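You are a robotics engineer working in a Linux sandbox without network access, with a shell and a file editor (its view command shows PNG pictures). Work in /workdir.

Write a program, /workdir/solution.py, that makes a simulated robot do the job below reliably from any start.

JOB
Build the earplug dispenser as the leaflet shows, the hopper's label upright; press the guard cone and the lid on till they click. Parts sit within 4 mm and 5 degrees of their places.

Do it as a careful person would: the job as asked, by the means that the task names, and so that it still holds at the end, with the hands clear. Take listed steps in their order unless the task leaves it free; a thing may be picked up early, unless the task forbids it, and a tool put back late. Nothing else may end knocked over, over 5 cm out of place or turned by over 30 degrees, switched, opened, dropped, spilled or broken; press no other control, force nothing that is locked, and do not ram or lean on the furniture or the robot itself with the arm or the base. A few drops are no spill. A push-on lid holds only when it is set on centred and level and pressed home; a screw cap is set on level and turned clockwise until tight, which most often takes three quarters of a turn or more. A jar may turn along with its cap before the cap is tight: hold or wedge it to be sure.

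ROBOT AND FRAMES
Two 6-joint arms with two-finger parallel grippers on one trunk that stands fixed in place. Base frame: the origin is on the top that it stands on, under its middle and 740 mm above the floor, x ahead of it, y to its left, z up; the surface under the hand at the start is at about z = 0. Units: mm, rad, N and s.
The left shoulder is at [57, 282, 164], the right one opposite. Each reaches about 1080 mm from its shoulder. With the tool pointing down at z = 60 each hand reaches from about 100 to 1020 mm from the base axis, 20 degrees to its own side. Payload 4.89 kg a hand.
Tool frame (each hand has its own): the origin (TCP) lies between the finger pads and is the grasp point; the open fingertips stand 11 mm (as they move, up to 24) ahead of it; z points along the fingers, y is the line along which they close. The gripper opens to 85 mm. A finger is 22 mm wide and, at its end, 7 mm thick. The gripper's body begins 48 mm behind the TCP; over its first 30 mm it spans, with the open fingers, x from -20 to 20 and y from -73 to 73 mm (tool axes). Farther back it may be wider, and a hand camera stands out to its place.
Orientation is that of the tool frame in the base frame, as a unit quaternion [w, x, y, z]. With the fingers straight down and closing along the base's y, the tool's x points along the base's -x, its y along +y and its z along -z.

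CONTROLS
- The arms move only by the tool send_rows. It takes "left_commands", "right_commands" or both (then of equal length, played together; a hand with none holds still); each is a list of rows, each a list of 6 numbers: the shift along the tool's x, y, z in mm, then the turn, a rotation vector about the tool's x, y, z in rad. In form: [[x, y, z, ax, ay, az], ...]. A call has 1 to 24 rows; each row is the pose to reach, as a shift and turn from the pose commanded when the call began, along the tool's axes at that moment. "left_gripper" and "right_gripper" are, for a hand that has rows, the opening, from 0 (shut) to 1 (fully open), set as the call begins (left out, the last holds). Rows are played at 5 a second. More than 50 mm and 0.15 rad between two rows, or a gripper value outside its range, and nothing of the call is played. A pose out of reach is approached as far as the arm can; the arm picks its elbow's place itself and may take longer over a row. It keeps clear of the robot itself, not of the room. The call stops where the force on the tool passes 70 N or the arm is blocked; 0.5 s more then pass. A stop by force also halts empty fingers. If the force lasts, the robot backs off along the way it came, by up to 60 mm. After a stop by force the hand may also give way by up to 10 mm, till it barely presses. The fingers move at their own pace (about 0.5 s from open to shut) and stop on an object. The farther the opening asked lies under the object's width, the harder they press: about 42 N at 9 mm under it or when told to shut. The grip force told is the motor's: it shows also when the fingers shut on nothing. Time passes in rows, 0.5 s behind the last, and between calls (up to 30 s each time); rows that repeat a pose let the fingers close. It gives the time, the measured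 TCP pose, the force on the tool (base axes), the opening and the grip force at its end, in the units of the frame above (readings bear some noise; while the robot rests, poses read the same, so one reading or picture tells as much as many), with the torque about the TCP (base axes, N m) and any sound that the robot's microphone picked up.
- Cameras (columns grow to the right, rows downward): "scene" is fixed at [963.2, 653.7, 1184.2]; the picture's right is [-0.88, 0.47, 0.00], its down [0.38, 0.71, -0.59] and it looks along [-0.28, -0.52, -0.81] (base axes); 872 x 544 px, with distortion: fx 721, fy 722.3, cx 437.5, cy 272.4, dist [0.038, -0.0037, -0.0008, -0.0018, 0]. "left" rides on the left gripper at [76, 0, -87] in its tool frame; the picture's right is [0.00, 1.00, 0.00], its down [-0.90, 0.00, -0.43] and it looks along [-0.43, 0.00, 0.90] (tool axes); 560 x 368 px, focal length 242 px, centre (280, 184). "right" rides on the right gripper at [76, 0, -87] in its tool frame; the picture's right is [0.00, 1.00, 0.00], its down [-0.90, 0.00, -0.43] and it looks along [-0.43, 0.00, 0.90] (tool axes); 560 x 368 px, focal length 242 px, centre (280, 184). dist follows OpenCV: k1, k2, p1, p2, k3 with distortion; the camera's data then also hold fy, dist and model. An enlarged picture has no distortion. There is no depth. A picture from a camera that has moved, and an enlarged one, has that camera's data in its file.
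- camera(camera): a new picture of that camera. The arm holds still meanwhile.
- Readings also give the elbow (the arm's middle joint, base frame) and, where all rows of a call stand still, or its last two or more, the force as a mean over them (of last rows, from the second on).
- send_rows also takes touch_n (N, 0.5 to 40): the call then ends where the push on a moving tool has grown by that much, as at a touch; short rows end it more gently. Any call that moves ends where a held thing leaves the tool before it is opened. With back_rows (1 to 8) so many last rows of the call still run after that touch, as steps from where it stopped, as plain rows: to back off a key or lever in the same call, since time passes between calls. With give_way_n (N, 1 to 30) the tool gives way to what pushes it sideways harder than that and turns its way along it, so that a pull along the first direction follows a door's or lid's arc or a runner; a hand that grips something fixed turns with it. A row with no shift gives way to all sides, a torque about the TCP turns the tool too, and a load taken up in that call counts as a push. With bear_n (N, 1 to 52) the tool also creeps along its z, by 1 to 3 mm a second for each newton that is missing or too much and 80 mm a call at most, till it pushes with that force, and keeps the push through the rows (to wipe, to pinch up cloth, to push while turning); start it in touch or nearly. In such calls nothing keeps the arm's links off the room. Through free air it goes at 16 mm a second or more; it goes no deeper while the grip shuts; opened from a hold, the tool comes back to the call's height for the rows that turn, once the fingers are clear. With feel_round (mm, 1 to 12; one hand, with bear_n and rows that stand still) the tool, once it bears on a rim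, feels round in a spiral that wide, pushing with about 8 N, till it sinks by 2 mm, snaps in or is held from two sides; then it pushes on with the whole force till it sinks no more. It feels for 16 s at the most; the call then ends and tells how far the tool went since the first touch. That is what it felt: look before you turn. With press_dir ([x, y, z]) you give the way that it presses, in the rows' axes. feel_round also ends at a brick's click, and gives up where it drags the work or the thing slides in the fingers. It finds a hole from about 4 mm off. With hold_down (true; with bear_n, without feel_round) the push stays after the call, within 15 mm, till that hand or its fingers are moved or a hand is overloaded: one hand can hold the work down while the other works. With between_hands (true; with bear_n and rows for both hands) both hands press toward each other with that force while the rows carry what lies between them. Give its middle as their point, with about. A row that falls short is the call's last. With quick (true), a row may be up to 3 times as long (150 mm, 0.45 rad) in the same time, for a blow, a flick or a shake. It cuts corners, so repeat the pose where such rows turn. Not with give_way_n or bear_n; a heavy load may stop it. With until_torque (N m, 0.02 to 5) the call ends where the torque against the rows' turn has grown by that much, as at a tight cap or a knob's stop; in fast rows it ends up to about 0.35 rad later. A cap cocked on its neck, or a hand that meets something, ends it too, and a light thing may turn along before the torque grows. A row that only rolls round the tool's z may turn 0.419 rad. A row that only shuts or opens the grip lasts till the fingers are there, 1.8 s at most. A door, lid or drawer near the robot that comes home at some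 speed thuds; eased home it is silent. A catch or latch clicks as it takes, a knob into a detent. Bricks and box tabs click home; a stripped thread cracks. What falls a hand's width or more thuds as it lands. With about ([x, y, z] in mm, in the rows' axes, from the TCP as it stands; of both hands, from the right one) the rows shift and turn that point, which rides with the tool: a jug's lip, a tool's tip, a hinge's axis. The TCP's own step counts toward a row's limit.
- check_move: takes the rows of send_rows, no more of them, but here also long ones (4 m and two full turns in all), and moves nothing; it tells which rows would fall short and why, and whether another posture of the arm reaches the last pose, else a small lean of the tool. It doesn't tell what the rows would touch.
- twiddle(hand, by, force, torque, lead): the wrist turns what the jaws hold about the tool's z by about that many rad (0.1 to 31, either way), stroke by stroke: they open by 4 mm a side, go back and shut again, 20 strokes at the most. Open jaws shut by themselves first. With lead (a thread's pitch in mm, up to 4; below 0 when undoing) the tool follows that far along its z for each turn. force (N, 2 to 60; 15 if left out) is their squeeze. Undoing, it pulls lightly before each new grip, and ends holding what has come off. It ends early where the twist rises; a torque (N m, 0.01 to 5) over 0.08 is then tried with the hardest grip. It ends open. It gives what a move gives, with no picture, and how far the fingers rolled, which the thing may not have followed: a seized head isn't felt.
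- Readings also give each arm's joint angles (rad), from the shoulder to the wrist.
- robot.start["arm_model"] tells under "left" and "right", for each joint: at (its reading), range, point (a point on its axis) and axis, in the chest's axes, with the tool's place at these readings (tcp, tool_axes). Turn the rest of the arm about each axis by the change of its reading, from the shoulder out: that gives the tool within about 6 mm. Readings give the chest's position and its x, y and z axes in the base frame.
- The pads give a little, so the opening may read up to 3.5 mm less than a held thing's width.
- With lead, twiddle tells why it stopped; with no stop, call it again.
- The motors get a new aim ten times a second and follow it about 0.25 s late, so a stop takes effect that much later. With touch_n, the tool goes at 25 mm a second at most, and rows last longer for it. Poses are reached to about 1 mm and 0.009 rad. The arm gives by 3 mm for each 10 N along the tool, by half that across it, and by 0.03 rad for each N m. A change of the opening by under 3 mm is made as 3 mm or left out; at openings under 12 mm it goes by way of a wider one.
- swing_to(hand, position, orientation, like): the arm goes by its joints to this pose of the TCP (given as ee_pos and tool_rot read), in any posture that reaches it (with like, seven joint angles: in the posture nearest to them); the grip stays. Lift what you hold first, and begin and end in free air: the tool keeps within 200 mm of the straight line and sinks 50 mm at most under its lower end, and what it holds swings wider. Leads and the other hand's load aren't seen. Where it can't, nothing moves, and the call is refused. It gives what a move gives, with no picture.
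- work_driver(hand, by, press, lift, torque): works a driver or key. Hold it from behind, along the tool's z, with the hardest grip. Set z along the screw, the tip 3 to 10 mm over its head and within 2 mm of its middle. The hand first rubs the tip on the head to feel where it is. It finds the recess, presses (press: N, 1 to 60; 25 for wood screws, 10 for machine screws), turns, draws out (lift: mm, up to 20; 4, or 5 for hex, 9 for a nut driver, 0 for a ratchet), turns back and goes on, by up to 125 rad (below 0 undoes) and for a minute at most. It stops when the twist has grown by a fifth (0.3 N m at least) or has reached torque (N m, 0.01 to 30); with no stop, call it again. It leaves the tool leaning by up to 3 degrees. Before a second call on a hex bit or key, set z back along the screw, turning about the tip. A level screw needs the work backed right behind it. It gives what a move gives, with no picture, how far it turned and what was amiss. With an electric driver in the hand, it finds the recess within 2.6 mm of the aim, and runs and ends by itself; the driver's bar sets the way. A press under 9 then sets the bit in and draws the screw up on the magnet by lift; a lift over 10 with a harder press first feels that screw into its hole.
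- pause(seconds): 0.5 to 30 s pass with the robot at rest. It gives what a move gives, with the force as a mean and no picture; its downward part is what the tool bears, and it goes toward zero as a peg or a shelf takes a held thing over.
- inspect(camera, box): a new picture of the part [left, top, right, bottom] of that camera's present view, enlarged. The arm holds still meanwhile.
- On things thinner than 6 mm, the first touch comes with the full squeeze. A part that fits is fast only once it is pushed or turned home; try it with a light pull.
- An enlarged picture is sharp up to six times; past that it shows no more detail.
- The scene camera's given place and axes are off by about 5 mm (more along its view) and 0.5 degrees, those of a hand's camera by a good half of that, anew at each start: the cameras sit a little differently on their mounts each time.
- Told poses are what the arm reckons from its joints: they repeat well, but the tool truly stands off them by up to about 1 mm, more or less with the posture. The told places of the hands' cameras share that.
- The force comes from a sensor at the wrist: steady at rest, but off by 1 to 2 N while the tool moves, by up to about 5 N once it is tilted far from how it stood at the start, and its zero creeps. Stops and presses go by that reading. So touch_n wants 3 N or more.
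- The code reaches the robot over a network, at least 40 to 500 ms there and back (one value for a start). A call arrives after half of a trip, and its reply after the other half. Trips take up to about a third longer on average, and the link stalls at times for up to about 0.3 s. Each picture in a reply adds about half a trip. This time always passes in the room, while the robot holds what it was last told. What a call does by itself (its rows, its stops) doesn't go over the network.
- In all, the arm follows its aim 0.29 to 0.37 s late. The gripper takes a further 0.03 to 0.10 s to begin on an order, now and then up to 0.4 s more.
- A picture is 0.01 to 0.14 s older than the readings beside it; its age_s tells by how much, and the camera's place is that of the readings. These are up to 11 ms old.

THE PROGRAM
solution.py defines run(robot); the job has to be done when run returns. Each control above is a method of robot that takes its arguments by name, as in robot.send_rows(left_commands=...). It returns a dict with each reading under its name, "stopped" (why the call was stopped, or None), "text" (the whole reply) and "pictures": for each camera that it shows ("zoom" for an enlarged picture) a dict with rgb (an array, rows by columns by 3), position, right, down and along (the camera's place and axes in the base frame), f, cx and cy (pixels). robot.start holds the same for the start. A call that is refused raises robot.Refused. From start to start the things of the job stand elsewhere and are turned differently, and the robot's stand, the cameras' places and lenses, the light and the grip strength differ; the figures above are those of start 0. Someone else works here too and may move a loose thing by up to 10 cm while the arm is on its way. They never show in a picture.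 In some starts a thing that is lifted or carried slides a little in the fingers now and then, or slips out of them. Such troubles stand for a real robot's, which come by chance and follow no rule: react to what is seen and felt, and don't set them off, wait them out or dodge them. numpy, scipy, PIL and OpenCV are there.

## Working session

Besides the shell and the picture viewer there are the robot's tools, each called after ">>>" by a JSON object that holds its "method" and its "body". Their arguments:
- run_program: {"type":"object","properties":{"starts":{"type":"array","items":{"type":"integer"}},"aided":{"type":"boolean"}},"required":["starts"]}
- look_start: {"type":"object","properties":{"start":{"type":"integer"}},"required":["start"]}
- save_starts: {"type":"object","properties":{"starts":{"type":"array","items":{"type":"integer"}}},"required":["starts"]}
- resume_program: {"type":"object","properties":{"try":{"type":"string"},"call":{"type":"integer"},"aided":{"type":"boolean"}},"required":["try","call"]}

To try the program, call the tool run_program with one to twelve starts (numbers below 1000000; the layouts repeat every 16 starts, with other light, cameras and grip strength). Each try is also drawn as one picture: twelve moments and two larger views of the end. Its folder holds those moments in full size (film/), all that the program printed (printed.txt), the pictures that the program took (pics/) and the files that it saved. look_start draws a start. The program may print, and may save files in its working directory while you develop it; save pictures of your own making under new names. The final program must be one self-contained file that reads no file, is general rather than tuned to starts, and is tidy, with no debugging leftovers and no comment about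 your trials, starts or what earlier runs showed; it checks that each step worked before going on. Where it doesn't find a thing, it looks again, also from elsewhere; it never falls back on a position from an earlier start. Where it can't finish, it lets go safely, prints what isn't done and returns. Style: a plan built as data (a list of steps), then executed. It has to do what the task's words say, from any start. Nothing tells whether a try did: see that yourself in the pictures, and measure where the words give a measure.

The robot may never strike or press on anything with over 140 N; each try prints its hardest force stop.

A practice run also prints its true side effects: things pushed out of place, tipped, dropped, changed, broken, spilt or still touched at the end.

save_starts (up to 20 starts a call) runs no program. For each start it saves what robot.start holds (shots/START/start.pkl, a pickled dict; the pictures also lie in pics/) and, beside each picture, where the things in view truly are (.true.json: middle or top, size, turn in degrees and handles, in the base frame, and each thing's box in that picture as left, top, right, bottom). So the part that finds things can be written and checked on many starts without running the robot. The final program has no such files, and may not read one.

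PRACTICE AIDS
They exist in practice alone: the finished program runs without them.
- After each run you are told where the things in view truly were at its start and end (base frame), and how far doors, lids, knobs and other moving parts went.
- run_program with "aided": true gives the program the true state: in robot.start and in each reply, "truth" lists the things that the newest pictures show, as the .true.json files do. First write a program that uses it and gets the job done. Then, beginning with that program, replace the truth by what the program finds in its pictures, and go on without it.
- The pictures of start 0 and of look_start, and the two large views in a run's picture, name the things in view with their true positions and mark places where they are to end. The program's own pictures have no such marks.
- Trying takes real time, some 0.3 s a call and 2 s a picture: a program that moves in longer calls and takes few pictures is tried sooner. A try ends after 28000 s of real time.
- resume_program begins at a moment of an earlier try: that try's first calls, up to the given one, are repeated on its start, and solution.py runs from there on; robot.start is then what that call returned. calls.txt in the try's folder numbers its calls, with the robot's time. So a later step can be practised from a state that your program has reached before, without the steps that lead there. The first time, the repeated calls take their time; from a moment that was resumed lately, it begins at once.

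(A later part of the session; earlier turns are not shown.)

```bash
cd /workdir; cat dev/mk.sh; wc -l src/*.py dev/*.py; cat src/1_head.py src/2_shapes.py
```

```text
#!/bin/bash
cd /workdir; python3 - "$@" <<'P'
import glob,sys
s='\n\n'.join(open(f).read().rstrip('\n')+'\n' for f in sorted(glob.glob('src/*.py')))
if 'final' not in sys.argv: s+=open('dev/hook.py').read()
open('solution.py','w').write(s); compile(s,'s','exec')
P
   83 src/1_head.py
  147 src/2_shapes.py
  235 src/3_vision.py
   94 src/4_arm.py
  370 src/5_job.py
   40 dev/base.py
   31 dev/clear.py
   24 dev/clear2.py
  132 dev/geo.py
   75 dev/hook.py
   13 dev/leaf.py
   12 dev/mont.py
   37 dev/rep.py
   23 dev/t1.py
   12 dev/t2.py
    7 dev/v1.py
   12 dev/v2.py
 1347 total
"""Builds the earplug dispenser of the leaflet with two arms and their hand cameras.

Every part is a body of revolution, so it is found by fitting its circles to the edges in a
picture. The part in the fingers and the place it goes to are measured by the same camera,
and the last millimetres are done by touch. Lengths are in mm, angles in rad, poses are 4x4.
"""
from dataclasses import dataclass

import cv2
import numpy as np
from numpy.linalg import inv, norm
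from scipy.ndimage import gaussian_filter1d
from scipy.optimize import linear_sum_assignment
from scipy.spatial.transform import Rotation


# ------------------------------------------------------------------------------------ poses

def pose(shift=(0, 0, 0), turn=(0, 0, 0)):
    """The pose with this position and this rotation vector."""
    result = np.eye(4)
    result[:3, :3] = Rotation.from_rotvec(turn).as_matrix()
    result[:3, 3] = shift
    return result


def upright(position, yaw=0.0):
    return pose(position, (0, 0, yaw))


def raised(frame, height):
    return pose((0, 0, height)) @ frame


def apply(frame, points):
    return np.asarray(points, float) @ frame[:3, :3].T + frame[:3, 3]


def rotvec(frame):
    return Rotation.from_matrix(frame[:3, :3]).as_rotvec()


def yaw_of(frame):
    return np.arctan2(frame[1, 0] - frame[0, 1], frame[0, 0] + frame[1, 1])


def tilt_of(frame):
    return np.arccos(np.clip(frame[2, 2], -1, 1))


def footing(frame):
    """The upright pose on the table under a pose."""
    return upright((*frame[:2, 3], 0), yaw_of(frame))


def apart(a, b):
    """The horizontal distance between two poses."""
    return norm(a[:2, 3] - b[:2, 3])


def spaced(radius, count, first=0.0):
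    angles = first + 2 * np.pi * np.arange(count) / count
    return [(radius * np.cos(a), radius * np.sin(a)) for a in angles]


def grid(reach, step):
    """Horizontal shifts that cover a square of this half width."""
    line = np.arange(-np.floor(reach / step), np.floor(reach / step) + 1) * step
    return np.array([(x, y, 0.0) for x in line for y in line])


FINGERS_DOWN = pose(turn=(0, np.pi, 0))


def tool_at(position, yaw=0.0):
    """The tool pointing down; at yaw 0 its camera is on the robot's side."""
    return upright(position, yaw) @ FINGERS_DOWN


def tool_yaw(tool):
    return yaw_of(tool @ FINGERS_DOWN)


# ----------------------------------------------------------------------------------- shapes

@dataclass
class Body:
    """A body of revolution: corners (radius, height, whether it shows as an edge) in order."""
    outline: list
    at: tuple = (0.0, 0.0)
    opaque: bool = True
    shiny: bool = False     # its sides mirror what is round them, so they count for less

    def sections(self):
        return [(*a[:2], *b[:2]) for a, b in zip(self.outline, self.outline[1:])]

    def edges(self, eye, spacing):
        """Points, with their directions, on the rims and on the sides as seen from the eye."""
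        points, directions = [np.empty((0, 3))], [np.empty((0, 3))]
        for radius, height, shows in self.outline:
            if shows:
                count = max(12, int(2 * np.pi * radius / spacing))
                around = np.array(spaced(1.0, count))
                points.append(np.c_[radius * around + self.at, np.full(count, height)])
                directions.append(np.c_[-around[:, 1], around[:, 0], np.zeros(count)])
        toward = eye[:2] - self.at
        for r0, z0, r1, z1 in self.sections():
            if r0 == r1 and z1 - z0 > 8 and norm(toward) > 1.2 * r0:
                heights = np.arange(z0 + 1.5, z1 - 1, spacing + 6 * self.shiny)
                for side in (-1, 1):
                    angle = np.arctan2(toward[1], toward[0]) + side * np.arccos(r0 / norm(toward))
                    line = self.at + r0 * np.array([np.cos(angle), np.sin(angle)])
                    points.append(np.c_[np.tile(line, (len(heights), 1)), heights])
                    directions.append(np.tile([0.0, 0.0, 1.0], (len(heights), 1)))
        return np.vstack(points), np.vstack(directions)

    def hides(self, eye, points):
        """Which of the points this body hides from the eye."""
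        hidden = np.zeros(len(points), bool)
        if not self.opaque:
            return hidden
        ray = eye - points
        length = norm(ray, axis=1)
        dx, dy, dz = (ray / length[:, None]).T
        x, y, z = (points - (*self.at, 0)).T
        with np.errstate(all="ignore"):
            for r0, z0, r1, z1 in self.sections():
                if z0 == z1:
                    way = (z0 - z) / dz
                    radius = np.hypot(x + way * dx, y + way * dy)
                    hidden |= (way > 0.4) & (way < length) & ((radius - r0) * (radius - r1) < 0)
                    continue
                slope = (r1 - r0) / (z1 - z0)
                radius, growth = r0 + slope * (z - z0), slope * dz
                a = dx * dx + dy * dy - growth * growth
                b = x * dx + y * dy - radius * growth
                root = np.sqrt(b * b - a * (x * x + y * y - radius * radius))
                for way in ((root - b) / a, (-root - b) / a):
                    height = z + way * dz
                    hidden |= (way > 0.4) & (way < length) & ((height - z0) * (height - z1) < 0)
        return hidden


@dataclass
class Block:
    """A box along the axes."""
    low: tuple
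    high: tuple

    def hides(self, eye, points):
        with np.errstate(all="ignore"):
            ways = (np.array([self.low, self.high])[:, None] - points) / (eye - points)
        enter, leave = ways.min(axis=0).max(axis=1), ways.max(axis=0).min(axis=1)
        return (enter < leave) & (leave > 0) & (enter < 1)

    def points(self):
        lines = [np.linspace(a, b, int((b - a) / 8) + 2) for a, b in zip(self.low, self.high)]
        return np.stack(np.meshgrid(*lines), axis=-1).reshape(-1, 3)


@dataclass(eq=False)
class Shape:
    """A part, with its origin on its axis at its lowest point."""
    name: str
    bodies: list
    fold: int = 0           # looks the same after a turn of 1/fold; 0 for any turn

    def __post_init__(self):
        corners = [(np.hypot(*b.at) + r, z) for b in self.bodies for r, z, _ in b.outline]
        self.radius, self.height = np.max(corners, axis=0)
        self.middle = np.array([0, 0, self.height / 2])
        self.size = np.hypot(self.radius, self.height / 2)

    def core(self):
        """What does not change as the part turns."""
        return Shape(self.name, [b for b in self.bodies if not any(b.at)])


SOCKETS = spaced(56, 3, np.pi / 2)

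FOOT = Shape("foot", [
    Body([(70, 0, 0), (70, 11.8, 1), (68, 14.2, 1), (26, 14.2, 0), (26, 17.3, 1),
          (23.6, 17.3, 1), (22.3, 16.3, 1), (22.3, 14.2, 0), (0, 14.2, 0)]),
    *[Body([(10.5, 14.2, 1), (10.5, 36, 1), (8.15, 36, 1), (6.15, 34, 1), (6.15, 14.2, 0)], at)
      for at in SOCKETS]], 3)
DISH = Shape("catch dish", [
    Body([(0, 0, 0), (21.5, 0, 0), (21.5, 4, 0), (29, 13, 1), (29, 24, 1), (26.9, 24, 1),
          (20, 4, 1), (0, 4, 0)])])
LEG = Shape("leg", [
    Body([(0, 0, 0), (4.5, 0, 0), (5.95, 1.7, 1), (5.95, 88, 0), (4.46, 90, 1), (0, 90, 0)], shiny=True)])
RACK = Shape("rack", [Body([(11, 0, 1), (11, 20, 1), (8.3, 20, 1), (8.3, 0, 0)])])
RACKED_LEG = Shape("leg", RACK.bodies + LEG.bodies)
HOUSING = Shape("wheel housing", [
    Body([(0, 13, 0), (46, 13, 1), (46, 43.8, 1), (44, 43.8, 1), (42.6, 42.2, 0), (42.6, 29.8, 1),
          (39, 29.8, 1), (39, 16.3, 1), (4, 16.3, 0), (4, 53, 0), (2.5, 55, 1), (0, 55, 0)]),
    *[Body([(0, 0, 0), (11, 0, 1), (11, 19.5, 1), (9.9, 21.8, 1), (0, 21.8, 0)], at)
      for at in SOCKETS]], 3)
WHEEL = Shape("metering wheel", [
    Body([(0, 0, 0), (38, 0, 0), (38, 13, 1), (11, 13, 1), (11, 28, 1), (4.4, 28, 1), (4.4, 0, 0)]),
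    *[Body([(7.9, 13, 1)], at) for at in spaced(26, 6)]], 6)
CONE = Shape("guard cone", [
    Body([(0, 0, 0), (27, 0, 0), (27, 2, 1), (9, 12, 1), (9, 25, 1), (7, 28, 1), (0, 28, 0)])])
HOPPER = Shape("hopper", [
    Body([(42, 0, 1), (42, 95, 1), (39.5, 95, 1), (39.5, 0, 1)], opaque=False),
    Body([(42.3, 65, 1), (42.3, 80, 1)])])
LID = Shape("lid", [
    Body([(0, 0, 0), (39, 0, 0), (39, 7, 0), (44, 7, 1), (44, 11, 1), (13, 13, 1), (13, 30, 1),
          (11, 33, 1), (0, 33, 0)])])


CAMERA = Block((20, -20, -120), (100, 20, -70))


def fingertip(opening):
    """How far the fingertips stand ahead of the TCP; they swing on links of 57 mm."""
    return np.sqrt(57.0 ** 2 - (opening / 2 - 5.5) ** 2) - 32.5


def gripper_blocks(opening):
    """The gripper, a little enlarged, in the tool's frame."""
    inner, tip = opening / 2 + 0.6, fingertip(opening)
    blocks = [Block((-21, -74, -80), (21, 74, -47))]
    for depth, gap, thickness, front, back in ((11.7, 0, 8, tip + 0.8, tip - 39),
                                               (8, 3, 16, tip - 10, tip - 39),
                                               (15, 3, 36, tip - 34, -48)):
        blocks.append(Block((-depth, inner + gap, back), (depth, inner + thickness, front)))
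        blocks.append(Block((-depth, -inner - thickness, back), (depth, -inner - gap, front)))
    return blocks
```

```bash
cd /workdir; cat src/3_vision.py src/4_arm.py
```

```text
# ----------------------------------------------------------------------------------- vision

@dataclass
class Outline:
    points: np.ndarray      # in the base frame
    pixels: np.ndarray
    normals: np.ndarray     # in the picture
    whole: int              # how many points there would be with nothing in the way


class View:
    """A picture without distortion, with the pose of its camera and the edges that it shows."""

    def __init__(self, picture, camera, tool, opening):
        self.rgb = np.asarray(picture["rgb"], np.float32)
        self.focal = picture["f"]
        self.centre = np.array([picture["cx"], picture["cy"]]) - 0.5
        self.camera, self.tool = camera, tool
        self.size = np.array(self.rgb.shape[1::-1])
        self.gripper = (gripper_blocks(opening), tool)
        self.smooth = cv2.GaussianBlur(self.rgb, (0, 0), 1.0)
        gx, gy = (cv2.Sobel(self.smooth, -1, *order) / 8 for order in ((1, 0), (0, 1)))
        doubled = np.dstack([(gx * gx - gy * gy).sum(axis=2), 2 * (gx * gy).sum(axis=2)])
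        power = norm(doubled, axis=2)
        self.grain = max(0.25, float(np.sqrt(np.percentile(power, 40))))
        angle = np.arctan2(doubled[..., 1], doubled[..., 0]) / 2
        across = np.dstack([np.cos(angle), np.sin(angle)])
        pixels = np.dstack(np.meshgrid(*map(np.arange, self.size))).astype(np.float32)
        crest = power >= np.maximum(*(cv2.remap(power, pixels + way, None, cv2.INTER_LINEAR)
                                      for way in (across, -across)))
        # The edges' crests, as doubled angles with a length that levels off at about 1.
        crests = doubled * (crest / (power + (3 * self.grain) ** 2))[..., None]
        self.edge_field = 2.3 * cv2.GaussianBlur(crests, (0, 0), 0.9)

    def project(self, points):
        local = (points - self.camera[:3, 3]) @ self.camera[:3, :3]
        return local[..., :2] / np.maximum(local[..., 2:], 1e-3) * self.focal + self.centre

    def inside(self, pixels, margin=3):
        return ((pixels > margin) & (pixels < self.size - 1 - margin)).all(axis=-1)

    def pixel_size(self, point):
        return max(20.0, (point - self.camera[:3, 3]) @ self.camera[:3, 2]) / self.focal

    def outline(self, shape, place, others=(), gap=5.0):
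        """The edges that a shape would show here, with other (shape, pose) pairs in the way."""
        eye = self.camera[:3, 3]
        spacing = gap * self.pixel_size(apply(place, shape.middle))
        edges = [body.edges(apply(inv(place), eye), spacing) for body in shape.bodies]
        points = apply(place, np.vstack([e[0] for e in edges]))
        directions = np.vstack([e[1] for e in edges]) @ place[:3, :3].T
        counts = []
        for bodies, frame in [(shape.bodies, place), *((s.bodies, p) for s, p in others), self.gripper]:
            back = inv(frame)
            for body in bodies:
                free = ~body.hides(apply(back, eye), apply(back, points))
                points, directions = points[free], directions[free]
            counts.append(len(points))
        pixels = self.project(points)
        along = self.project(points + 0.1 * directions) - pixels
        along /= norm(along, axis=1)[:, None] + 1e-12
        return Outline(points, pixels, along[:, ::-1] * (1, -1), counts[0])

    def agreement(self, outline, shifts):
        """For each shift of an outline, how well the picture's edges run along it (0 to 1)."""
        if len(outline.points) < 8:
            return np.zeros(len(shifts))
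        pixels = self.project(outline.points + shifts[:, None]).clip(-9, 9999).astype(np.float32)
        seen = cv2.remap(self.edge_field, pixels, None, cv2.INTER_LINEAR)
        nx, ny = outline.normals.T
        fewest = max(0.6 * len(outline.points), 0.4 * outline.whole)
        return ((seen * np.c_[nx * nx - ny * ny, 2 * nx * ny]).sum(axis=(1, 2))
                / np.maximum(self.inside(pixels).sum(axis=1), fewest))

    def nearest_edges(self, pixels, normals, reach):
        """How far along each normal the picture's edge lies, and how clear it is (0 to 1)."""
        steps = np.arange(-reach - 3, reach + 3.1, 0.5)
        across = pixels[:, None] + steps[:, None] * normals[:, None]
        along = normals[:, None, ::-1] * (1, -1)
        profile = np.mean([cv2.remap(self.rgb, (across + k * along).astype(np.float32), None,
                                     cv2.INTER_LINEAR, borderMode=cv2.BORDER_REPLICATE)
                           for k in range(-2, 3)], axis=0)
        slope = 2 * norm(gaussian_filter1d(profile, 1.8, axis=1, order=1), axis=2)
        before, here, after = slope[:, :-2], slope[:, 1:-1], slope[:, 2:]
        offsets = steps[1:-1] + 0.25 * (before - after) / np.minimum(before - 2 * here + after, -1e-6)
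        peaks = (here > before) & (here >= after) & (abs(offsets) < reach)
        clarity = np.where(peaks, here ** 2 / (here ** 2 + (3 * self.grain) ** 2), 0)
        best = (clarity * np.exp(-2 * np.where(peaks, offsets / reach, 0) ** 2)).argmax(axis=1)
        rows = np.arange(len(pixels))
        return np.where(peaks, offsets, 0)[rows, best], clarity[rows, best]

    def pulls(self, shape, place, others, reach):
        """Edge points, the way (per mm) that moves each along its normal, offsets and weights."""
        outline = self.outline(shape, place, others)
        inside = self.inside(outline.pixels)
        points, pixels, normals = outline.points[inside], outline.pixels[inside], outline.normals[inside]
        if not len(points):
            return points, points, np.empty(0), np.empty(0)
        offsets, clarity = self.nearest_edges(pixels, normals, reach)
        depth = (points - self.camera[:3, 3]) @ self.camera[:3, 2]
        ways = np.c_[normals * self.focal, -((pixels - self.centre) * normals).sum(axis=1)]
        weights = clarity ** 2 / (1 + (offsets / (0.3 * reach)) ** 2)
        return points, ways / depth[:, None] @ self.camera[:3, :3].T, offsets, weights

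    def score(self, shape, place, others=()):
        return float(self.agreement(self.outline(shape, place, others), np.zeros((1, 3)))[0])


def leverage(points, ways, frame):
    """How the offsets change with a small shift and turn of the frame that carries the points."""
    local, ways = apply(inv(frame), points), ways @ frame[:3, :3]
    return np.c_[ways, np.cross(local, ways)]


def twist(frame):
    return np.r_[frame[:3, 3], rotvec(frame)]


REACHES = (5, 4, 3, 3, 2, 2, 2)
EDGE_NOISE = 1.5            # pixels, with an allowance for neighbours that err alike
STANDING = (20, 20, 0.25, 0.002, 0.002, 0.2)
LEANING = (20, 20, 3.0, 0.06, 0.06, 0.2)
IN_HAND = (1.0, 1.0, 3.0, 0.02, 0.08, 0.1)


def fit(shape, place, view, freedom, others=(), expected=None, pivot=None):
    """Refine a pose on the edges; freedom is how far it may plausibly be from the expected."""
    pivot = pose(shape.middle) if pivot is None else pivot
    frame = place @ pivot
    home = frame if expected is None else expected @ pivot
    stiffness = np.diag(1 / np.square(freedom))
    for reach in REACHES:
        points, ways, offsets, weights = view.pulls(shape, frame @ inv(pivot), others, reach)
        lever = leverage(points, ways, frame)
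        weighted = lever.T * weights / EDGE_NOISE ** 2
        step = np.linalg.solve(weighted @ lever + stiffness,
                               weighted @ offsets + stiffness @ twist(inv(frame) @ home))
        frame = frame @ pose(step[:3], step[3:])
    return frame @ inv(pivot)


def best_shifts(shape, place, view, shifts, others=(), count=1):
    """The shifted poses that agree best with the picture and lie apart, with their scores."""
    scores = view.agreement(view.outline(shape, place, others, gap=7.0), shifts)
    spread = 3 * view.pixel_size(apply(place, shape.middle))
    found = []
    for _ in range(count):
        best = scores.argmax()
        found.append((scores[best], pose(shifts[best]) @ place))
        scores = np.where(norm(shifts - shifts[best], axis=1) > spread, scores, -1)
    return found


def best_of(found):
    return max(found, key=lambda pair: pair[0])


def track(shape, expected, view, freedom, others=(), reach=5.0, rises=(0,)):
    """The score and pose of a shape that is within reach of where it is expected."""
    shifts = grid(reach, max(reach / 25, view.pixel_size(apply(expected, shape.middle))))
    fits = [fit(shape, expected, view, freedom, others)]
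    for level in (raised(expected, rise) for rise in rises):
        for _, start in best_shifts(shape, level, view, shifts, others, 2 if len(rises) == 1 else 1):
            fits.append(fit(shape, start, view, freedom, others, level))
    return best_of((view.score(shape, place, others), place) for place in fits)


def track_held(shape, hold, view):
    """The score and pose of a part in the fingers, where it may have slid or swung."""
    tool = view.tool
    slides = np.array([(x, 0, z) for x in np.arange(-7, 7.1, 0.35) for z in np.arange(-6, 16, 0.7)])
    peaks = [best_shifts(shape, tool @ pose(turn=(0, swing, 0)) @ hold, view, slides @ tool[:3, :3].T)[0]
             for swing in np.arange(-0.3, 0.31, 0.025)]
    peaks.sort(key=lambda peak: -peak[0])
    fits = [fit(shape, start, view, IN_HAND, expected=tool @ hold, pivot=inv(hold))
            for start in (tool @ hold, *(place for _, place in peaks[:3]))]
    return best_of((view.score(shape, place) + 0.03 * (place is fits[0]), place) for place in fits)


def best_turn(shape, place, view, others=()):
    if not shape.fold:
        return place
    period = 2 * np.pi / shape.fold
    turns = [place @ upright((0, 0, 0), yaw) for yaw in np.arange(-period / 2, period / 2, 0.03)]
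    return max(turns, key=lambda turned: view.score(shape, turned, others))


def candidates(shape, view, around, reach, others=(), count=4):
    """The likeliest poses within reach of a pose, at its height, with their scores."""
    core, tile = shape.core(), min(reach, 20.0)
    peaks = []
    for shift in grid(reach + tile * 0.99, 2 * tile):
        place = pose(shift) @ around
        middle = apply(place, shape.middle)
        if view.inside(view.project(middle), -20):
            step = max(0.5, 1.1 * view.pixel_size(middle))
            peaks += best_shifts(core, place, view, grid(tile + step / 2, step), others)
    peaks.sort(key=lambda peak: -peak[0])
    found = []
    for _, place in peaks[:4 * count]:
        if len(found) < count and all(apart(place, other) > 20 for _, other in found):
            found.append(track(shape, best_turn(shape, place, view, others), view, STANDING, others))
    return sorted(found, key=lambda peak: -peak[0])


def calibrate(mount, views, foot):
    """The camera's true mount on the tool and the foot's pose, from several views of the foot.

    The unknowns are the foot's pose, the mount's, and a small error in each of the arm's places.
    """
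    freedom = np.r_[20, 20, 0.5, 0.002, 0.002, 0.2, [3.0] * 3, [0.006] * 3, [0.3] * 3 * len(views)]
    stiffness = np.diag(1 / freedom ** 2)
    found = np.zeros(len(freedom))
    feet = [seen for _, seen in views]
    for reach in (2, *REACHES[1:]):
        matrix, vector = stiffness.copy(), -stiffness @ found
        for k, (view, _) in enumerate(views):
            slot = slice(12 + 3 * k, 15 + 3 * k)
            before = view.camera
            view.camera = pose(found[slot]) @ view.tool @ mount @ pose(found[6:9], found[9:12])
            place = foot @ pose(found[:3], found[3:6])
            seen = view.camera @ inv(before) @ feet[k] if feet[k] is not None else place
            points, ways, offsets, weights = view.pulls(FOOT, seen, (), reach)
            offsets = offsets + ((points - apply(place @ inv(seen), points)) * ways).sum(axis=1)
            lever = np.zeros((len(points), len(found)))
            lever[:, :6] = leverage(points, ways, place)
            lever[:, 6:12] = -leverage(points, ways, view.camera)
            lever[:, slot] = -ways
            matrix += lever.T * weights @ lever / EDGE_NOISE ** 2
            vector += lever.T * weights @ offsets / EDGE_NOISE ** 2
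        found += np.linalg.solve(matrix, vector)
        feet = [None] * len(views)
    return mount @ pose(found[6:9], found[9:12]), foot @ pose(found[:3], found[3:6])


# ------------------------------------------------------------------------------------- arms

FULL_OPENING = 85.0


def camera_pose(picture):
    result = pose(picture["position"])
    axes = np.column_stack([picture["right"], picture["down"], picture["along"]])
    result[:3, :3] = Rotation.from_matrix(axes).as_matrix()
    return result


class Arm:
    """One arm with its gripper and camera."""

    def __init__(self, robot, side):
        self.robot, self.side = robot, side
        self.sign = 1 if side == "left" else -1
        self.reading = robot.start
        self.lens = robot.start["pictures"][side]
        self.mount = inv(self.tool) @ camera_pose(self.lens)
        self.calibrated = False
        self.heard = ""

    @property
    def tool(self):
        w, x, y, z = self.reading[self.side + "_tool_rot"]
        return pose(self.reading[self.side + "_ee_pos"], Rotation.from_quat([x, y, z, w]).as_rotvec())

    @property
    def position(self):
        return self.tool[:3, 3]

    @property
    def opening(self):
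        return self.reading[self.side + "_opening"]

    @property
    def force(self):
        return np.array(self.reading[self.side + "_contact_force"])

    def send(self, rows, opening=None, **options):
        """Play rows; returns why they were stopped, or None."""
        options[self.side + "_commands"] = np.round(rows, 5).tolist()
        if opening is not None:
            options[self.side + "_gripper"] = float(np.clip(opening / FULL_OPENING, 0, 1))
        self.reading = self.robot.send_rows(**options)
        self.heard += self.reading["text"]
        return self.reading["stopped"]

    def move(self, target, step=35.0, opening=None, rest=2, **options):
        """Go straight to a pose, by at most step a row; returns why it was stopped, or None."""
        while True:
            way = twist(inv(self.tool) @ target)
            count = max(1, int(np.ceil(max(norm(way[:3]) / step, norm(way[3:]) / 0.12))))
            shares = np.arange(1, count + 1) / count
            if step > 10 and count > 1:
                shares = np.r_[0.4 / count, shares[:-1], 1 - 0.4 / count, 1]
            shares = np.r_[shares, np.ones(rest)]
            stopped = self.send(np.outer(shares[:24], way), opening, **options)
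            if stopped or shares[:24][-1] == 1:
                return stopped

    def grip(self, opening):
        return self.send(np.zeros((3, 6)), opening)

    def rest(self):
        self.reading = self.robot.pause(seconds=0.5)

    def look(self, points=None):
        """A picture, enlarged to hold just these points if there are any."""
        if points is None:
            picture = self.robot.camera(camera=self.side)["pictures"][self.side]
        else:
            local = apply(inv(self.tool @ self.mount), points)
            pixels = local[:, :2] / np.maximum(local[:, 2:], 20) * self.lens["f"]
            pixels += (self.lens["cx"], self.lens["cy"])
            size = np.array(self.lens["rgb"].shape[1::-1])
            share = np.clip(np.max(np.ptp(pixels, axis=0) / size), 0.2, 1.0)
            corner = np.clip((pixels.min(axis=0) + pixels.max(axis=0) - share * size) / 2,
                             0, (1 - share) * size)
            box = [int(v) for v in (*corner, *(corner + share * size))]
            picture = self.robot.inspect(camera=self.side, box=box)["pictures"]["zoom"]
        return View(picture, self.tool @ self.mount, self.tool, self.opening)


def hull(shape, place, margin):
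    """Points round a shape, to frame it in a picture."""
    points = [(body.at[0] + x, body.at[1] + y, z + rise)
              for body in shape.bodies for radius, z, _ in body.outline
              for x, y in spaced(radius + margin, 8) for rise in (-margin / 2, margin / 2)]
    return apply(place, points)
```

```bash
cd /workdir; cat src/5_job.py
```

```text
# ------------------------------------------------------------------------------------- plan

@dataclass
class Grip:
    height: float           # of the fingertips over the part's origin
    width: float
    offset: float = 0.0     # from the part's axis, along the line of closing

    def frame(self, turn):
        """The tool's pose in the part's frame."""
        return upright((0, 0, 0), turn) @ tool_at((0, self.offset, self.height + fingertip(self.width)))


@dataclass
class Step:
    """One part to put on another."""
    shape: Shape
    base: Shape
    seat: tuple             # where the part's origin goes, in the base's frame
    depth: float            # how far the two slide into each other
    slack: float            # how high over its seat the part may seem to be when it is home
    grip: Grip
    clicks: bool = False


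PLAN = [
    Step(DISH, FOOT, (0, 0, 14.2), 3, 1.8, Grip(10, 58)),
    *[Step(LEG, FOOT, (*socket, 14.2), 22, 4, Grip(56, 12)) for socket in SOCKETS],
    Step(HOUSING, FOOT, (0, 0, 88.2), 16, 3, Grip(24, 8)),
    Step(WHEEL, HOUSING, (0, 0, 16.3), 39, 3, Grip(15, 22)),
    Step(CONE, HOUSING, (0, 0, 44.3), 11, 5, Grip(13.5, 18), clicks=True),
    Step(HOPPER, HOUSING, (0, 0, 29.8), 14, 3, Grip(65, 2.5, 40.75)),
    Step(LID, HOPPER, (0, 0, 88), 7, 4, Grip(15, 26), clicks=True),
]


# -------------------------------------------------------------------------------------- job

TRAY_FLOOR = 4.0
HEADROOM = 16.0             # kept over things while travelling
GLIMPSED, SEEN = 0.25, 0.35     # scores that make a guess and a sighting
ATTEMPTS = 5
LOOKOUTS = [(490, 0, 300), (490, -290, 300), (490, 290, 300),
            (580, -150, 260), (580, 150, 260), (560, -420, 260), (560, 420, 260)]
TURNS = np.arange(-np.pi, np.pi, np.pi / 18)


class Mishap(Exception):
    """Something went wrong that another attempt may put right."""


class Stuck(Exception):
    """The job cannot go on."""


@dataclass(eq=False)
class Part:
    shape: Shape
    place: np.ndarray = None
    built: bool = False


def crowding(tool, opening, parts):
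    """How far the hand intrudes on the room round these parts."""
    points = apply(tool, np.vstack([block.points() for block in (*gripper_blocks(opening), CAMERA)]))
    total = 0.0
    for part in parts:
        local = apply(inv(part.place), points)
        for body in part.shape.bodies:
            radius, top, _ = np.max(body.outline, axis=0)
            gap = np.maximum(norm(local[:, :2] - body.at, axis=1) - radius, abs(local[:, 2] - top / 2) - top / 2)
            total += np.square(np.clip(8 - gap, 0, None)).sum()
    return total


def levelled(place, limit=0.035):
    """A pose without its lean, if that is no more than a picture's error."""
    return upright(place[:3, 3], yaw_of(place)) if tilt_of(place) < limit else place


class Job:
    def __init__(self, robot):
        self.left, self.right = self.arms = Arm(robot, "left"), Arm(robot, "right")
        self.foot = Part(FOOT, built=True)
        self.parts = [self.foot, *(Part(step.shape) for step in PLAN)]
        self.held = self.hold = None    # the part in the fingers and its pose in the tool's frame

    def around(self, part):
        return [p for p in self.parts if p is not part and p.place is not None]

    def cover(self, part, place=None):
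        """What may hide a part, as shapes with their poses."""
        place = part.place if place is None else place
        cover = [(p.shape, p.place) for p in self.around(part) if norm(p.place[:2, 3] - place[:2, 3]) < 170]
        return cover

    def arm_for(self, point):
        middle = 0 if self.foot.place is None else self.foot.place[1, 3] / 2
        return self.left if point[1] > middle else self.right

    # ---- moving

    def move(self, arm, target, **options):
        """A straight move that keeps track of the held part; returns whether it was stopped."""
        stopped = arm.move(target, **options)
        self.feel_grip(arm)
        if stopped and "touch_n" not in options:
            raise Mishap(f"the {arm.side} arm was stopped: {stopped}")
        return bool(stopped)

    def feel_grip(self, arm):
        if self.held and self.holder is arm:
            part, part.place = self.held, arm.tool @ self.hold
            if arm.opening < self.width - 2.5 or "left the" in (arm.reading["stopped"] or ""):
                part.place = upright((*part.place[:2, 3], TRAY_FLOOR), yaw_of(part.place))
                self.held = None
                raise Mishap("it slipped out of the fingers")

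    def clear_level(self, arm, start, goal):
        """The height of the TCP at which the hand and its load pass over everything near a way."""
        way = np.linspace(start[:2], goal[:2], 12)
        tops = [p.place[2, 3] + p.shape.height for p in self.around(self.held)
                if norm(way - p.place[:2, 3], axis=1).min() < p.shape.radius + 130]
        if any(p.place is None for p in self.parts):
            tops.append(TRAY_FLOOR + HOPPER.height)
        hang = max(25.0, self.hold[2, 3]) if self.held and self.holder is arm else 25.0
        return max([30.0, *tops]) + HEADROOM + hang

    def travel(self, arm, target, opening=None):
        """Go up, across and down to a pose, with the other arm out of the way."""
        self.park(self.right if arm is self.left else self.left)
        self.cross(arm, target, opening)

    def cross(self, arm, target, opening=None):
        level = self.clear_level(arm, arm.position, target[:3, 3])
        if norm(arm.position[:2] - target[:2, 3]) < 6:
            level = min(level, max(arm.position[2], target[2, 3]))
        if level > arm.position[2] + 1:
            self.move(arm, raised(arm.tool, level - arm.position[2]), rest=0)
        above = max(0.0, level - target[2, 3])
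        self.move(arm, raised(target, above), opening=opening, rest=3 if above < 1 else 0)
        if above >= 1 and self.move(arm, target, step=5, touch_n=8, rest=3):
            self.move(arm, raised(arm.tool, 20))
            raise Mishap("the hand met something on its way down")

    def park(self, arm):
        place = (490, 330 * arm.sign, 300)
        if norm(arm.position - place) > 10:
            self.cross(arm, tool_at(place), FULL_OPENING)

    def roomiest(self, tools, opening, part):
        """Of some tool poses, the one that leaves most room and turns the wrist least."""
        tools = [tool for tool in tools if abs(tool_yaw(tool)) < 1.5]
        return min(tools, key=lambda tool: crowding(tool, opening, self.around(part)) + 30 * tool_yaw(tool) ** 2)

    # ---- looking

    def sight(self, arm, part, freedom, reach=6.0, rises=(0,)):
        """Measure a part near where it is believed to be; returns whether it is there."""
        view, cover = arm.look(hull(part.shape, part.place, reach + 5)), self.cover(part)
        score, place = track(part.shape, part.place, view, freedom, cover, reach, rises)
        if part.shape is LEG and not part.built:
            racked, rack = track(RACKED_LEG, upright((*part.place[:2, 3], TRAY_FLOOR)), view, STANDING, cover, reach)
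            if racked > SEEN and view.score(RACK, rack, [(LEG, rack)]) > SEEN:
                score, place = track(LEG, rack, view, STANDING, [(RACK, rack)], 1)
        if score > SEEN:
            self.put(part, place)
        return score > SEEN

    def put(self, part, place):
        """Note a part's pose; what is built moves as one."""
        if part.built and part.place is not None:
            shift = (upright((*place[:2, 3], 0), yaw_of(place))
                     @ inv(upright((*part.place[:2, 3], 0), yaw_of(part.place))))
            for other in self.around(part):
                if other.built:
                    other.place = shift @ other.place
        part.place = place

    def spot(self, part, view):
        """Where a wide picture suggests that a part stands, likeliest first."""
        if part.built:
            level, yaw = (0, 0) if part.place is None else (part.place[2, 3], yaw_of(part.place))
            guises = [(part.shape, level)]
        else:
            yaw = 0
            guises = [(part.shape, TRAY_FLOOR)] + [(RACKED_LEG, TRAY_FLOOR)] * (part.shape is LEG)
        others = [p for p in self.around(part) if not (p.built and part.built)]
        cover = [(self.held.shape, self.held.place)] if self.held else []
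        found = [pair for shape, level in guises for pair in
                 candidates(shape, view, upright((*view.tool[:2, 3], level), yaw), 220, cover, 5)]
        return [place for score, place in sorted(found, key=lambda pair: -pair[0]) if score > GLIMPSED
                and not any(p.shape is part.shape and norm(p.place[:2, 3] - place[:2, 3]) < 15 for p in others)]

    def guesses(self, part):
        """Places where a part may be, from ever more points of view."""
        lookouts = list(LOOKOUTS)
        if part.place is not None:
            x, y, z = part.place[:3, 3]
            yield part.place
            lookouts.sort(key=lambda lookout: np.hypot(lookout[0] - x, lookout[1] - y))
            lookouts.insert(0, (max(x, 420), y, z + 240))
        for lookout in lookouts:
            arm = self.holder if self.held else self.arm_for(lookout)
            x, y, z = lookout
            self.travel(arm, tool_at((x, y, max(z, self.clear_level(arm, lookout, lookout)))),
                        None if self.held else FULL_OPENING)
            yield from self.spot(part, arm.look())[:2]
        raise Stuck(f"the {part.shape.name} is not to be seen")

    def survey(self):
        """Note where the loose parts stand."""
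        views = []
        for arm in self.arms:
            self.cross(arm, tool_at((490, 290 * arm.sign, 300)), FULL_OPENING)
            views.append(arm.look())
        for shape in dict.fromkeys(step.shape for step in PLAN):
            found = [pair for view in views for pair in candidates(
                RACKED_LEG if shape is LEG else shape, view, upright((540, view.tool[1, 3], TRAY_FLOOR)), 180)]
            found.sort(key=lambda pair: -pair[0])
            for part, (score, place) in zip([p for p in self.parts if p.shape is shape], found):
                part.place = place if score > GLIMPSED else None

    def calibrate(self, arm):
        """Learn how a hand's camera sits on its mount, from three views of the bare foot."""
        for _ in range(ATTEMPTS):
            for guess in self.guesses(self.foot):
                views = []
                for yaw, height in ((0, 200), (1.3, 140), (-1.3, 140)):
                    self.travel(arm, tool_at((*guess[:2, 3], height), yaw), FULL_OPENING)
                    view = arm.look(hull(FOOT, guess, 14))
                    score, seen = track(FOOT, guess, view, LEANING, reach=12, rises=(-5, -2.5, 0, 2.5, 5))
                    if score < SEEN:
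                        break
                    views.append((view, seen))
                else:
                    break
            mount, foot = calibrate(arm.mount, views, upright((*guess[:2, 3], 0), yaw_of(guess)))
            self.foot.place = levelled(foot)
            if min(view.score(FOOT, foot) for view, _ in views) > SEEN:
                arm.mount = mount
                return
        raise Stuck(f"the {arm.side} camera's pictures of the foot do not agree")

    # ---- handling

    def pick_up(self, step, part):
        """Find a part, grip it and lift it off its place."""
        opening = min(FULL_OPENING, step.grip.width + 26)
        for guess in self.guesses(part):
            part.place, arm = guess, self.arm_for(guess[:3, 3])
            tool = self.roomiest([guess @ step.grip.frame(turn - yaw_of(guess)) for turn in TURNS], opening, part)
            grip = inv(guess) @ tool
            level = max(self.clear_level(arm, tool[:3, 3], tool[:3, 3]), guess[2, 3] + part.shape.height + 65)
            self.travel(arm, raised(tool, level - tool[2, 3]), opening)
            if self.sight(arm, part, STANDING, 10, (0, -guess[2, 3]) if guess[2, 3] > 2 else (0, TRAY_FLOOR)):
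                break
        tool = levelled(part.place) @ grip
        self.move(arm, raised(tool, arm.position[2] - tool[2, 3]), rest=0)
        if self.move(arm, tool, step=5, touch_n=6, rest=3) or not self.sight(arm, part, STANDING, 4):
            self.move(arm, raised(arm.tool, 30))
            raise Mishap("it is no longer where it was")
        tool = levelled(part.place) @ grip
        if norm(tool[:3, 3] - arm.position) > 1.0:
            self.move(arm, tool)
        arm.grip(0)
        if abs(arm.opening - step.grip.width) > 3.5 or arm.opening < 1:
            arm.grip(opening)
            raise Mishap("the fingers did not close on it")
        self.held, self.holder, self.width = part, arm, arm.opening
        self.hold = inv(arm.tool) @ levelled(part.place)
        self.move(arm, raised(arm.tool, 30), step=10, rest=3)
        self.check_hold(arm)
        return arm

    def check_hold(self, arm):
        """Measure the part in the fingers; returns how far its origin has moved there."""
        part = self.held
        view = arm.look(hull(part.shape, part.place, 14))
        score, place = track_held(part.shape, self.hold, view)
        if score < GLIMPSED:
            arm.rest()
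            self.feel_grip(arm)
            return np.inf
        moved = norm(place[:3, 3] - part.place[:3, 3])
        part.place, self.hold = place, inv(arm.tool) @ place
        return moved

    def line_up(self, arm, step, base):
        """Bring the held part to just over its place; returns its pose when seated."""
        part = self.held
        turns = 2 * np.pi * np.arange(part.shape.fold) / part.shape.fold if part.shape.fold else TURNS
        for guess in self.guesses(base):
            self.put(base, guess)
            tool = self.roomiest([guess @ upright(step.seat, turn) @ inv(self.hold) for turn in turns],
                                 step.grip.width + 10, part)
            seat = inv(guess) @ tool @ self.hold
            self.travel(arm, raised(tool, step.depth + 35))
            self.check_hold(arm)
            if self.sight(arm, base, STANDING if base is self.foot else LEANING):
                break
        goal = levelled(base.place) @ seat
        for _ in range(4):
            self.move(arm, goal @ pose((0, 0, step.depth + 6)) @ inv(self.hold), step=8, rest=3)
            if self.check_hold(arm) < 1.0:
                break
        return goal

    def insert(self, arm, step, base):
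        """Lower the held part into its seat, and press it home if it clicks."""
        for attempt in range(ATTEMPTS):
            goal = self.line_up(arm, step, base)
            arm.heard = ""
            self.move(arm, goal @ pose((0, 0, -7)) @ inv(self.hold), step=1.5, touch_n=8)
            if attempt and self.height_over(goal) > step.slack:
                arm.send(np.zeros((4, 6)), bear_n=10, feel_round=4)
                self.feel_grip(arm)
            if self.height_over(goal) < step.slack and (not step.clicks or self.press(arm)):
                return
            self.move(arm, raised(arm.tool, step.depth + 20), step=10)
        raise Stuck(f"the {step.shape.name} does not go home")

    def height_over(self, goal):
        return (inv(goal) @ self.held.place)[2, 3]

    def press(self, arm):
        for force in (30, 40, 50):
            if "snap" not in arm.heard:
                arm.send(np.zeros((8, 6)), bear_n=force)
                self.feel_grip(arm)
        return "snap" in arm.heard

    def let_go(self, arm, step):
        arm.grip(step.grip.width + 10)
        self.held = None
        self.move(arm, raised(arm.tool, 30), step=10, rest=0)
        self.move(arm, raised(arm.tool, 30), opening=None, rest=3)

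    def carry_out(self, step, part):
        base = next(p for p in self.parts if p.shape is step.base)
        for _ in range(ATTEMPTS):
            try:
                arm = self.holder if self.held else self.pick_up(step, part)
                self.insert(arm, step, base)
                self.let_go(arm, step)
                part.built = True
                view, cover = arm.look(hull(part.shape, part.place, 10)), self.cover(part)
                score, part.place = track(part.shape, part.place, view, LEANING, cover, 4)
                if score > GLIMPSED:
                    return
                part.built = False
                raise Mishap("it did not stay in its seat")
            except Mishap as mishap:
                print(f"{step.shape.name}: {mishap}")
        raise Stuck(f"the {step.shape.name} could not be put in")


def run(robot):
    job = Job(robot)
    try:
        job.survey()
        for arm in job.arms:
            job.calibrate(arm)
        for step, part in zip(PLAN, job.parts[1:]):
            job.carry_out(step, part)
        print("The dispenser is built.")
    except (Stuck, Mishap) as trouble:
        print(f"Stopped: {trouble}. Not done:", ", ".join(p.shape.name for p in job.parts if not p.built))
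    for arm in job.arms:
        job.park(arm)
```

```bash
cd /workdir; cat dev/hook.py dev/rep.py; ls; ls tries 2>/dev/null | head -30
```

```text
# ---- development hook (not part of the final program)
import pickle as _pk, time as _time, traceback as _tb
_LOG={'views':[],'fits':[]}
_TR={'clock':0}
_vinit=View.__init__
def _vi(self,picture,camera,tool,opening):
    _vinit(self,picture,camera,tool,opening); self.idx=len(_LOG['views']); _TR['view']=self.idx
    _LOG['views'].append(dict(f=picture['f'],cx=picture['cx'],cy=picture['cy'],camera=camera,tool=tool,opening=opening,sum=int(np.asarray(picture['rgb']).astype(np.int64).sum()),truth=_TR.get('t'),call=_TR.get('n')))
View.__init__=_vi
def _nm(s): return next((k for k,v in globals().items() if v is s and k.isupper()),None) or s.name
def _show(T): return '%s t%s y%.1f'%(np.round(T[:3,3],1).tolist(),np.round(np.degrees(T[:2,2]),1).tolist(),np.degrees(yaw_of(T)))
def _truth(name):
    key=name.split()[-1]
    return ' | '.join('%s t%s y%s'%([int(v) for v in x['centre']],x['tilt'],int(x['yaw'])) for x in _TR.get('t') or [] if x['name'].split()[-1]==key)
def _p(*a): print('%5.0f #%d'%(_TR['clock'],_TR.get('n',0)),*a)
_track=track; _held=track_held; _cands=candidates; _cal=calibrate
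def track(shape,expected,view,*a,**k):
    out=_track(shape,expected,view,*a,**k); others=a[1] if len(a)>1 else k.get('others',())
    if not _TR.get('quiet'):
        _LOG['fits'].append(dict(view=view.idx,shape=_nm(shape),place=expected,out=out[1],others=[(_nm(s),p) for s,p in others]))
        _p('   v%d'%view.idx,shape.name,'%.2f'%out[0],_show(out[1]),'moved %.1f'%norm(out[1][:3,3]-expected[:3,3]),'   TRUE',_truth(shape.name))
    return out
def track_held(shape,hold,view,*a,**k):
    out=_held(shape,hold,view,*a,**k)
    _LOG['fits'].append(dict(view=view.idx,shape=_nm(shape),place=view.tool@hold,out=out[1],others=[],hold=hold))
    ch=twist(inv(view.tool)@out[1]@inv(hold))
    _p('   v%d held'%view.idx,shape.name,'%.2f'%out[0],_show(out[1]),'change',ch[:3].round(1).tolist(),np.degrees(ch[3:]).round(1).tolist(),'   TRUE',_truth(shape.name))
    return out
def candidates(shape,view,*a,**k):
    _TR['quiet']=1; out=_cands(shape,view,*a,**k); _TR['quiet']=0
    for s,p in out[:1]: _LOG['fits'].append(dict(view=view.idx,shape=_nm(shape),place=p,out=p,others=[]))
    if out and out[0][0]>.2: _p('   v%d cands'%view.idx,shape.name,[(round(s,2),p[:3,3].round().astype(int).tolist()) for s,p in out if s>.2])
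    return out
def calibrate(mount,views,foot):
    m,f=_cal(mount,views,foot); _p('   mount',twist(inv(mount)@m).round(4).tolist(),_show(f),[round(v.score(FOOT,f),2) for v,_ in views]); return m,f
def _wrap(name):
    f=getattr(Job,name)
    def g(self,*a,**k):
        _TR['job']=self
        if name=='carry_out': _p('==',a[0].shape.name)
        out=f(self,*a,**k)
        if name=='height_over': _p('   height over seat %.1f'%out,_show(inv(a[0])@self.held.place),'F',self.holder.force.tolist())
        return out
    setattr(Job,name,g)
for _n in ('carry_out','height_over'): _wrap(_n)
class _Spy:
    def __init__(s,r): s._r=r; s.start=r.start; s.Refused=r.Refused
    def __getattr__(s,n):
        f=getattr(s._r,n)
        def g(**k):
            rep=f(**k); _TR['n']=_TR.get('n',0)+1
            if rep.get('truth'): _TR['t']=rep['truth']
            _TR['clock']=rep.get('clock',_TR['clock'])
            for l in rep['text'].split('\n'):
                if any(w in l for w in ('leant','sound','heard','left the','blocked','slip','felt','feel')) or (l.startswith('stopped') and 'as much as was asked' not in l): _p('      !',n,l[:220])
            j=_TR.get('job')
            if j and j.held and rep.get('truth') and n=='send_rows':
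                side=j.holder.side; w,x,y,z=rep[side+'_tool_rot']; T=pose(rep[side+'_ee_pos'],Rotation.from_quat([x,y,z,w]).as_rotvec())
                c=[t for t in rep['truth'] if t['name'].split()[-1]==j.held.shape.name.split()[-1]]
                if c:
                    t=min(c,key=lambda t:norm(np.array(t['centre'])-T[:3,3])); h=apply(inv(T),t['centre'])
                    old=_TR.get('h')
                    if old and old[0] is j.held and (norm(h-old[1])>1.6 or abs(t['tilt']-old[2])>2): _p('      ~ true in-hand change',(h-old[1]).round(1).tolist(),'tilt',t['tilt'],'open',rep[side+'_opening'],'at',t['centre']); old=None
                    if not old or old[0] is not j.held: _TR['h']=(j.held,h,t['tilt'])
            elif j and not j.held: _TR['h']=None
            return rep
        return g
_run=run
def run(robot):
    _TR['t']=robot.start.get('truth')
    try: _run(_Spy(robot))
    except Exception: print(_tb.format_exc())
    finally: _p('end, cpu %.0f'%_time.process_time()); _pk.dump(_LOG,open('log.pkl','wb'))
import glob, pickle, json, sys, os
import numpy as np, cv2
from PIL import Image
exec(''.join(open(f).read() for f in sorted(glob.glob('/workdir/src/[1-4]*.py'))))
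np.set_printoptions(suppress=True,linewidth=200,precision=3)
class Run:
    def __init__(s,n):
        s.dir=glob.glob('/workdir/runs/%03d_start%s'%(int(str(n).split(':')[0]),(str(n)+':*').split(':')[1]))[0]; s.log=pickle.load(open(s.dir+'/log.pkl','rb')); s.fits=s.log['fits']; s.files=None
    def file(s,i):
        if s.files is None: s.files={int(np.asarray(Image.open(f).convert('RGB')).astype(np.int64).sum()):f for f in glob.glob(s.dir+'/pics/*.png')}
        return s.files[s.log['views'][i]['sum']]
    def view(s,i):
        d=s.log['views'][i]; v=View(dict(rgb=np.asarray(Image.open(s.file(i)).convert('RGB')),f=d['f'],cx=d['cx'],cy=d['cy']),d['camera'],d['tool'],d['opening']); v.idx=i; return v
    def others(s,f): return [(globals()[n],p) for n,p in f['others']]
def overlay(v,items,k=1.5,text=''):
    im=(255*(v.rgb/255.)**.6).astype('u1'); im=cv2.resize(im,None,fx=k,fy=k,interpolation=cv2.INTER_CUBIC)
    for shape,place,others in items:
        o=v.outline(shape,place,others); px,nr=o.pixels,o.normals; ok=v.inside(px); px,nr=px[ok],nr[ok]
        if not len(px): continue
        off,cl=v.nearest_edges(px,nr,2)
        for p,o,c in zip((px+.5)*k-.5,off,cl): cv2.circle(im,(int(p[0]*8),int(p[1]*8)),9,(0,255,0) if c>.4 and abs(o)<.8 else (255,0,0),-1,cv2.LINE_AA,3)
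    cv2.putText(im,text,(4,14),0,.5,(255,255,0),1)
    return im
def sheet(ims,out='/workdir/view/a.png',cols=2):
    h=max(i.shape[0] for i in ims); w=max(i.shape[1] for i in ims)
    ims=[cv2.copyMakeBorder(i,0,h-i.shape[0],0,w-i.shape[1],0) for i in ims]
    while len(ims)%cols: ims.append(np.zeros_like(ims[0]))
    Image.fromarray(np.vstack([np.hstack(ims[i:i+cols]) for i in range(0,len(ims),cols)])).save(out)
def show(T): return '%s tilt %s yaw %.1f'%(np.round(T[:3,3],2).tolist(),np.round(np.degrees(T[:2,2]),2).tolist(),np.degrees(yaw_of(T)))
if __name__=='__main__':
    r=Run(sys.argv[1]); ims=[]
    for i in map(int,sys.argv[2:]):
        v=r.view(i); last={}
        for f in r.fits:
            if f['view']==i: last[f['shape']]=f
        ims.append(overlay(v,[(globals()[f['shape']],f['out'],r.others(f)) for f in last.values()],1.5 if len(sys.argv)<7 else 1.0,str(i)))
    sheet(ims,cols=2 if len(ims)<5 else 3)
dev
pics
runs
shots
solution.py
src
start0
view
```

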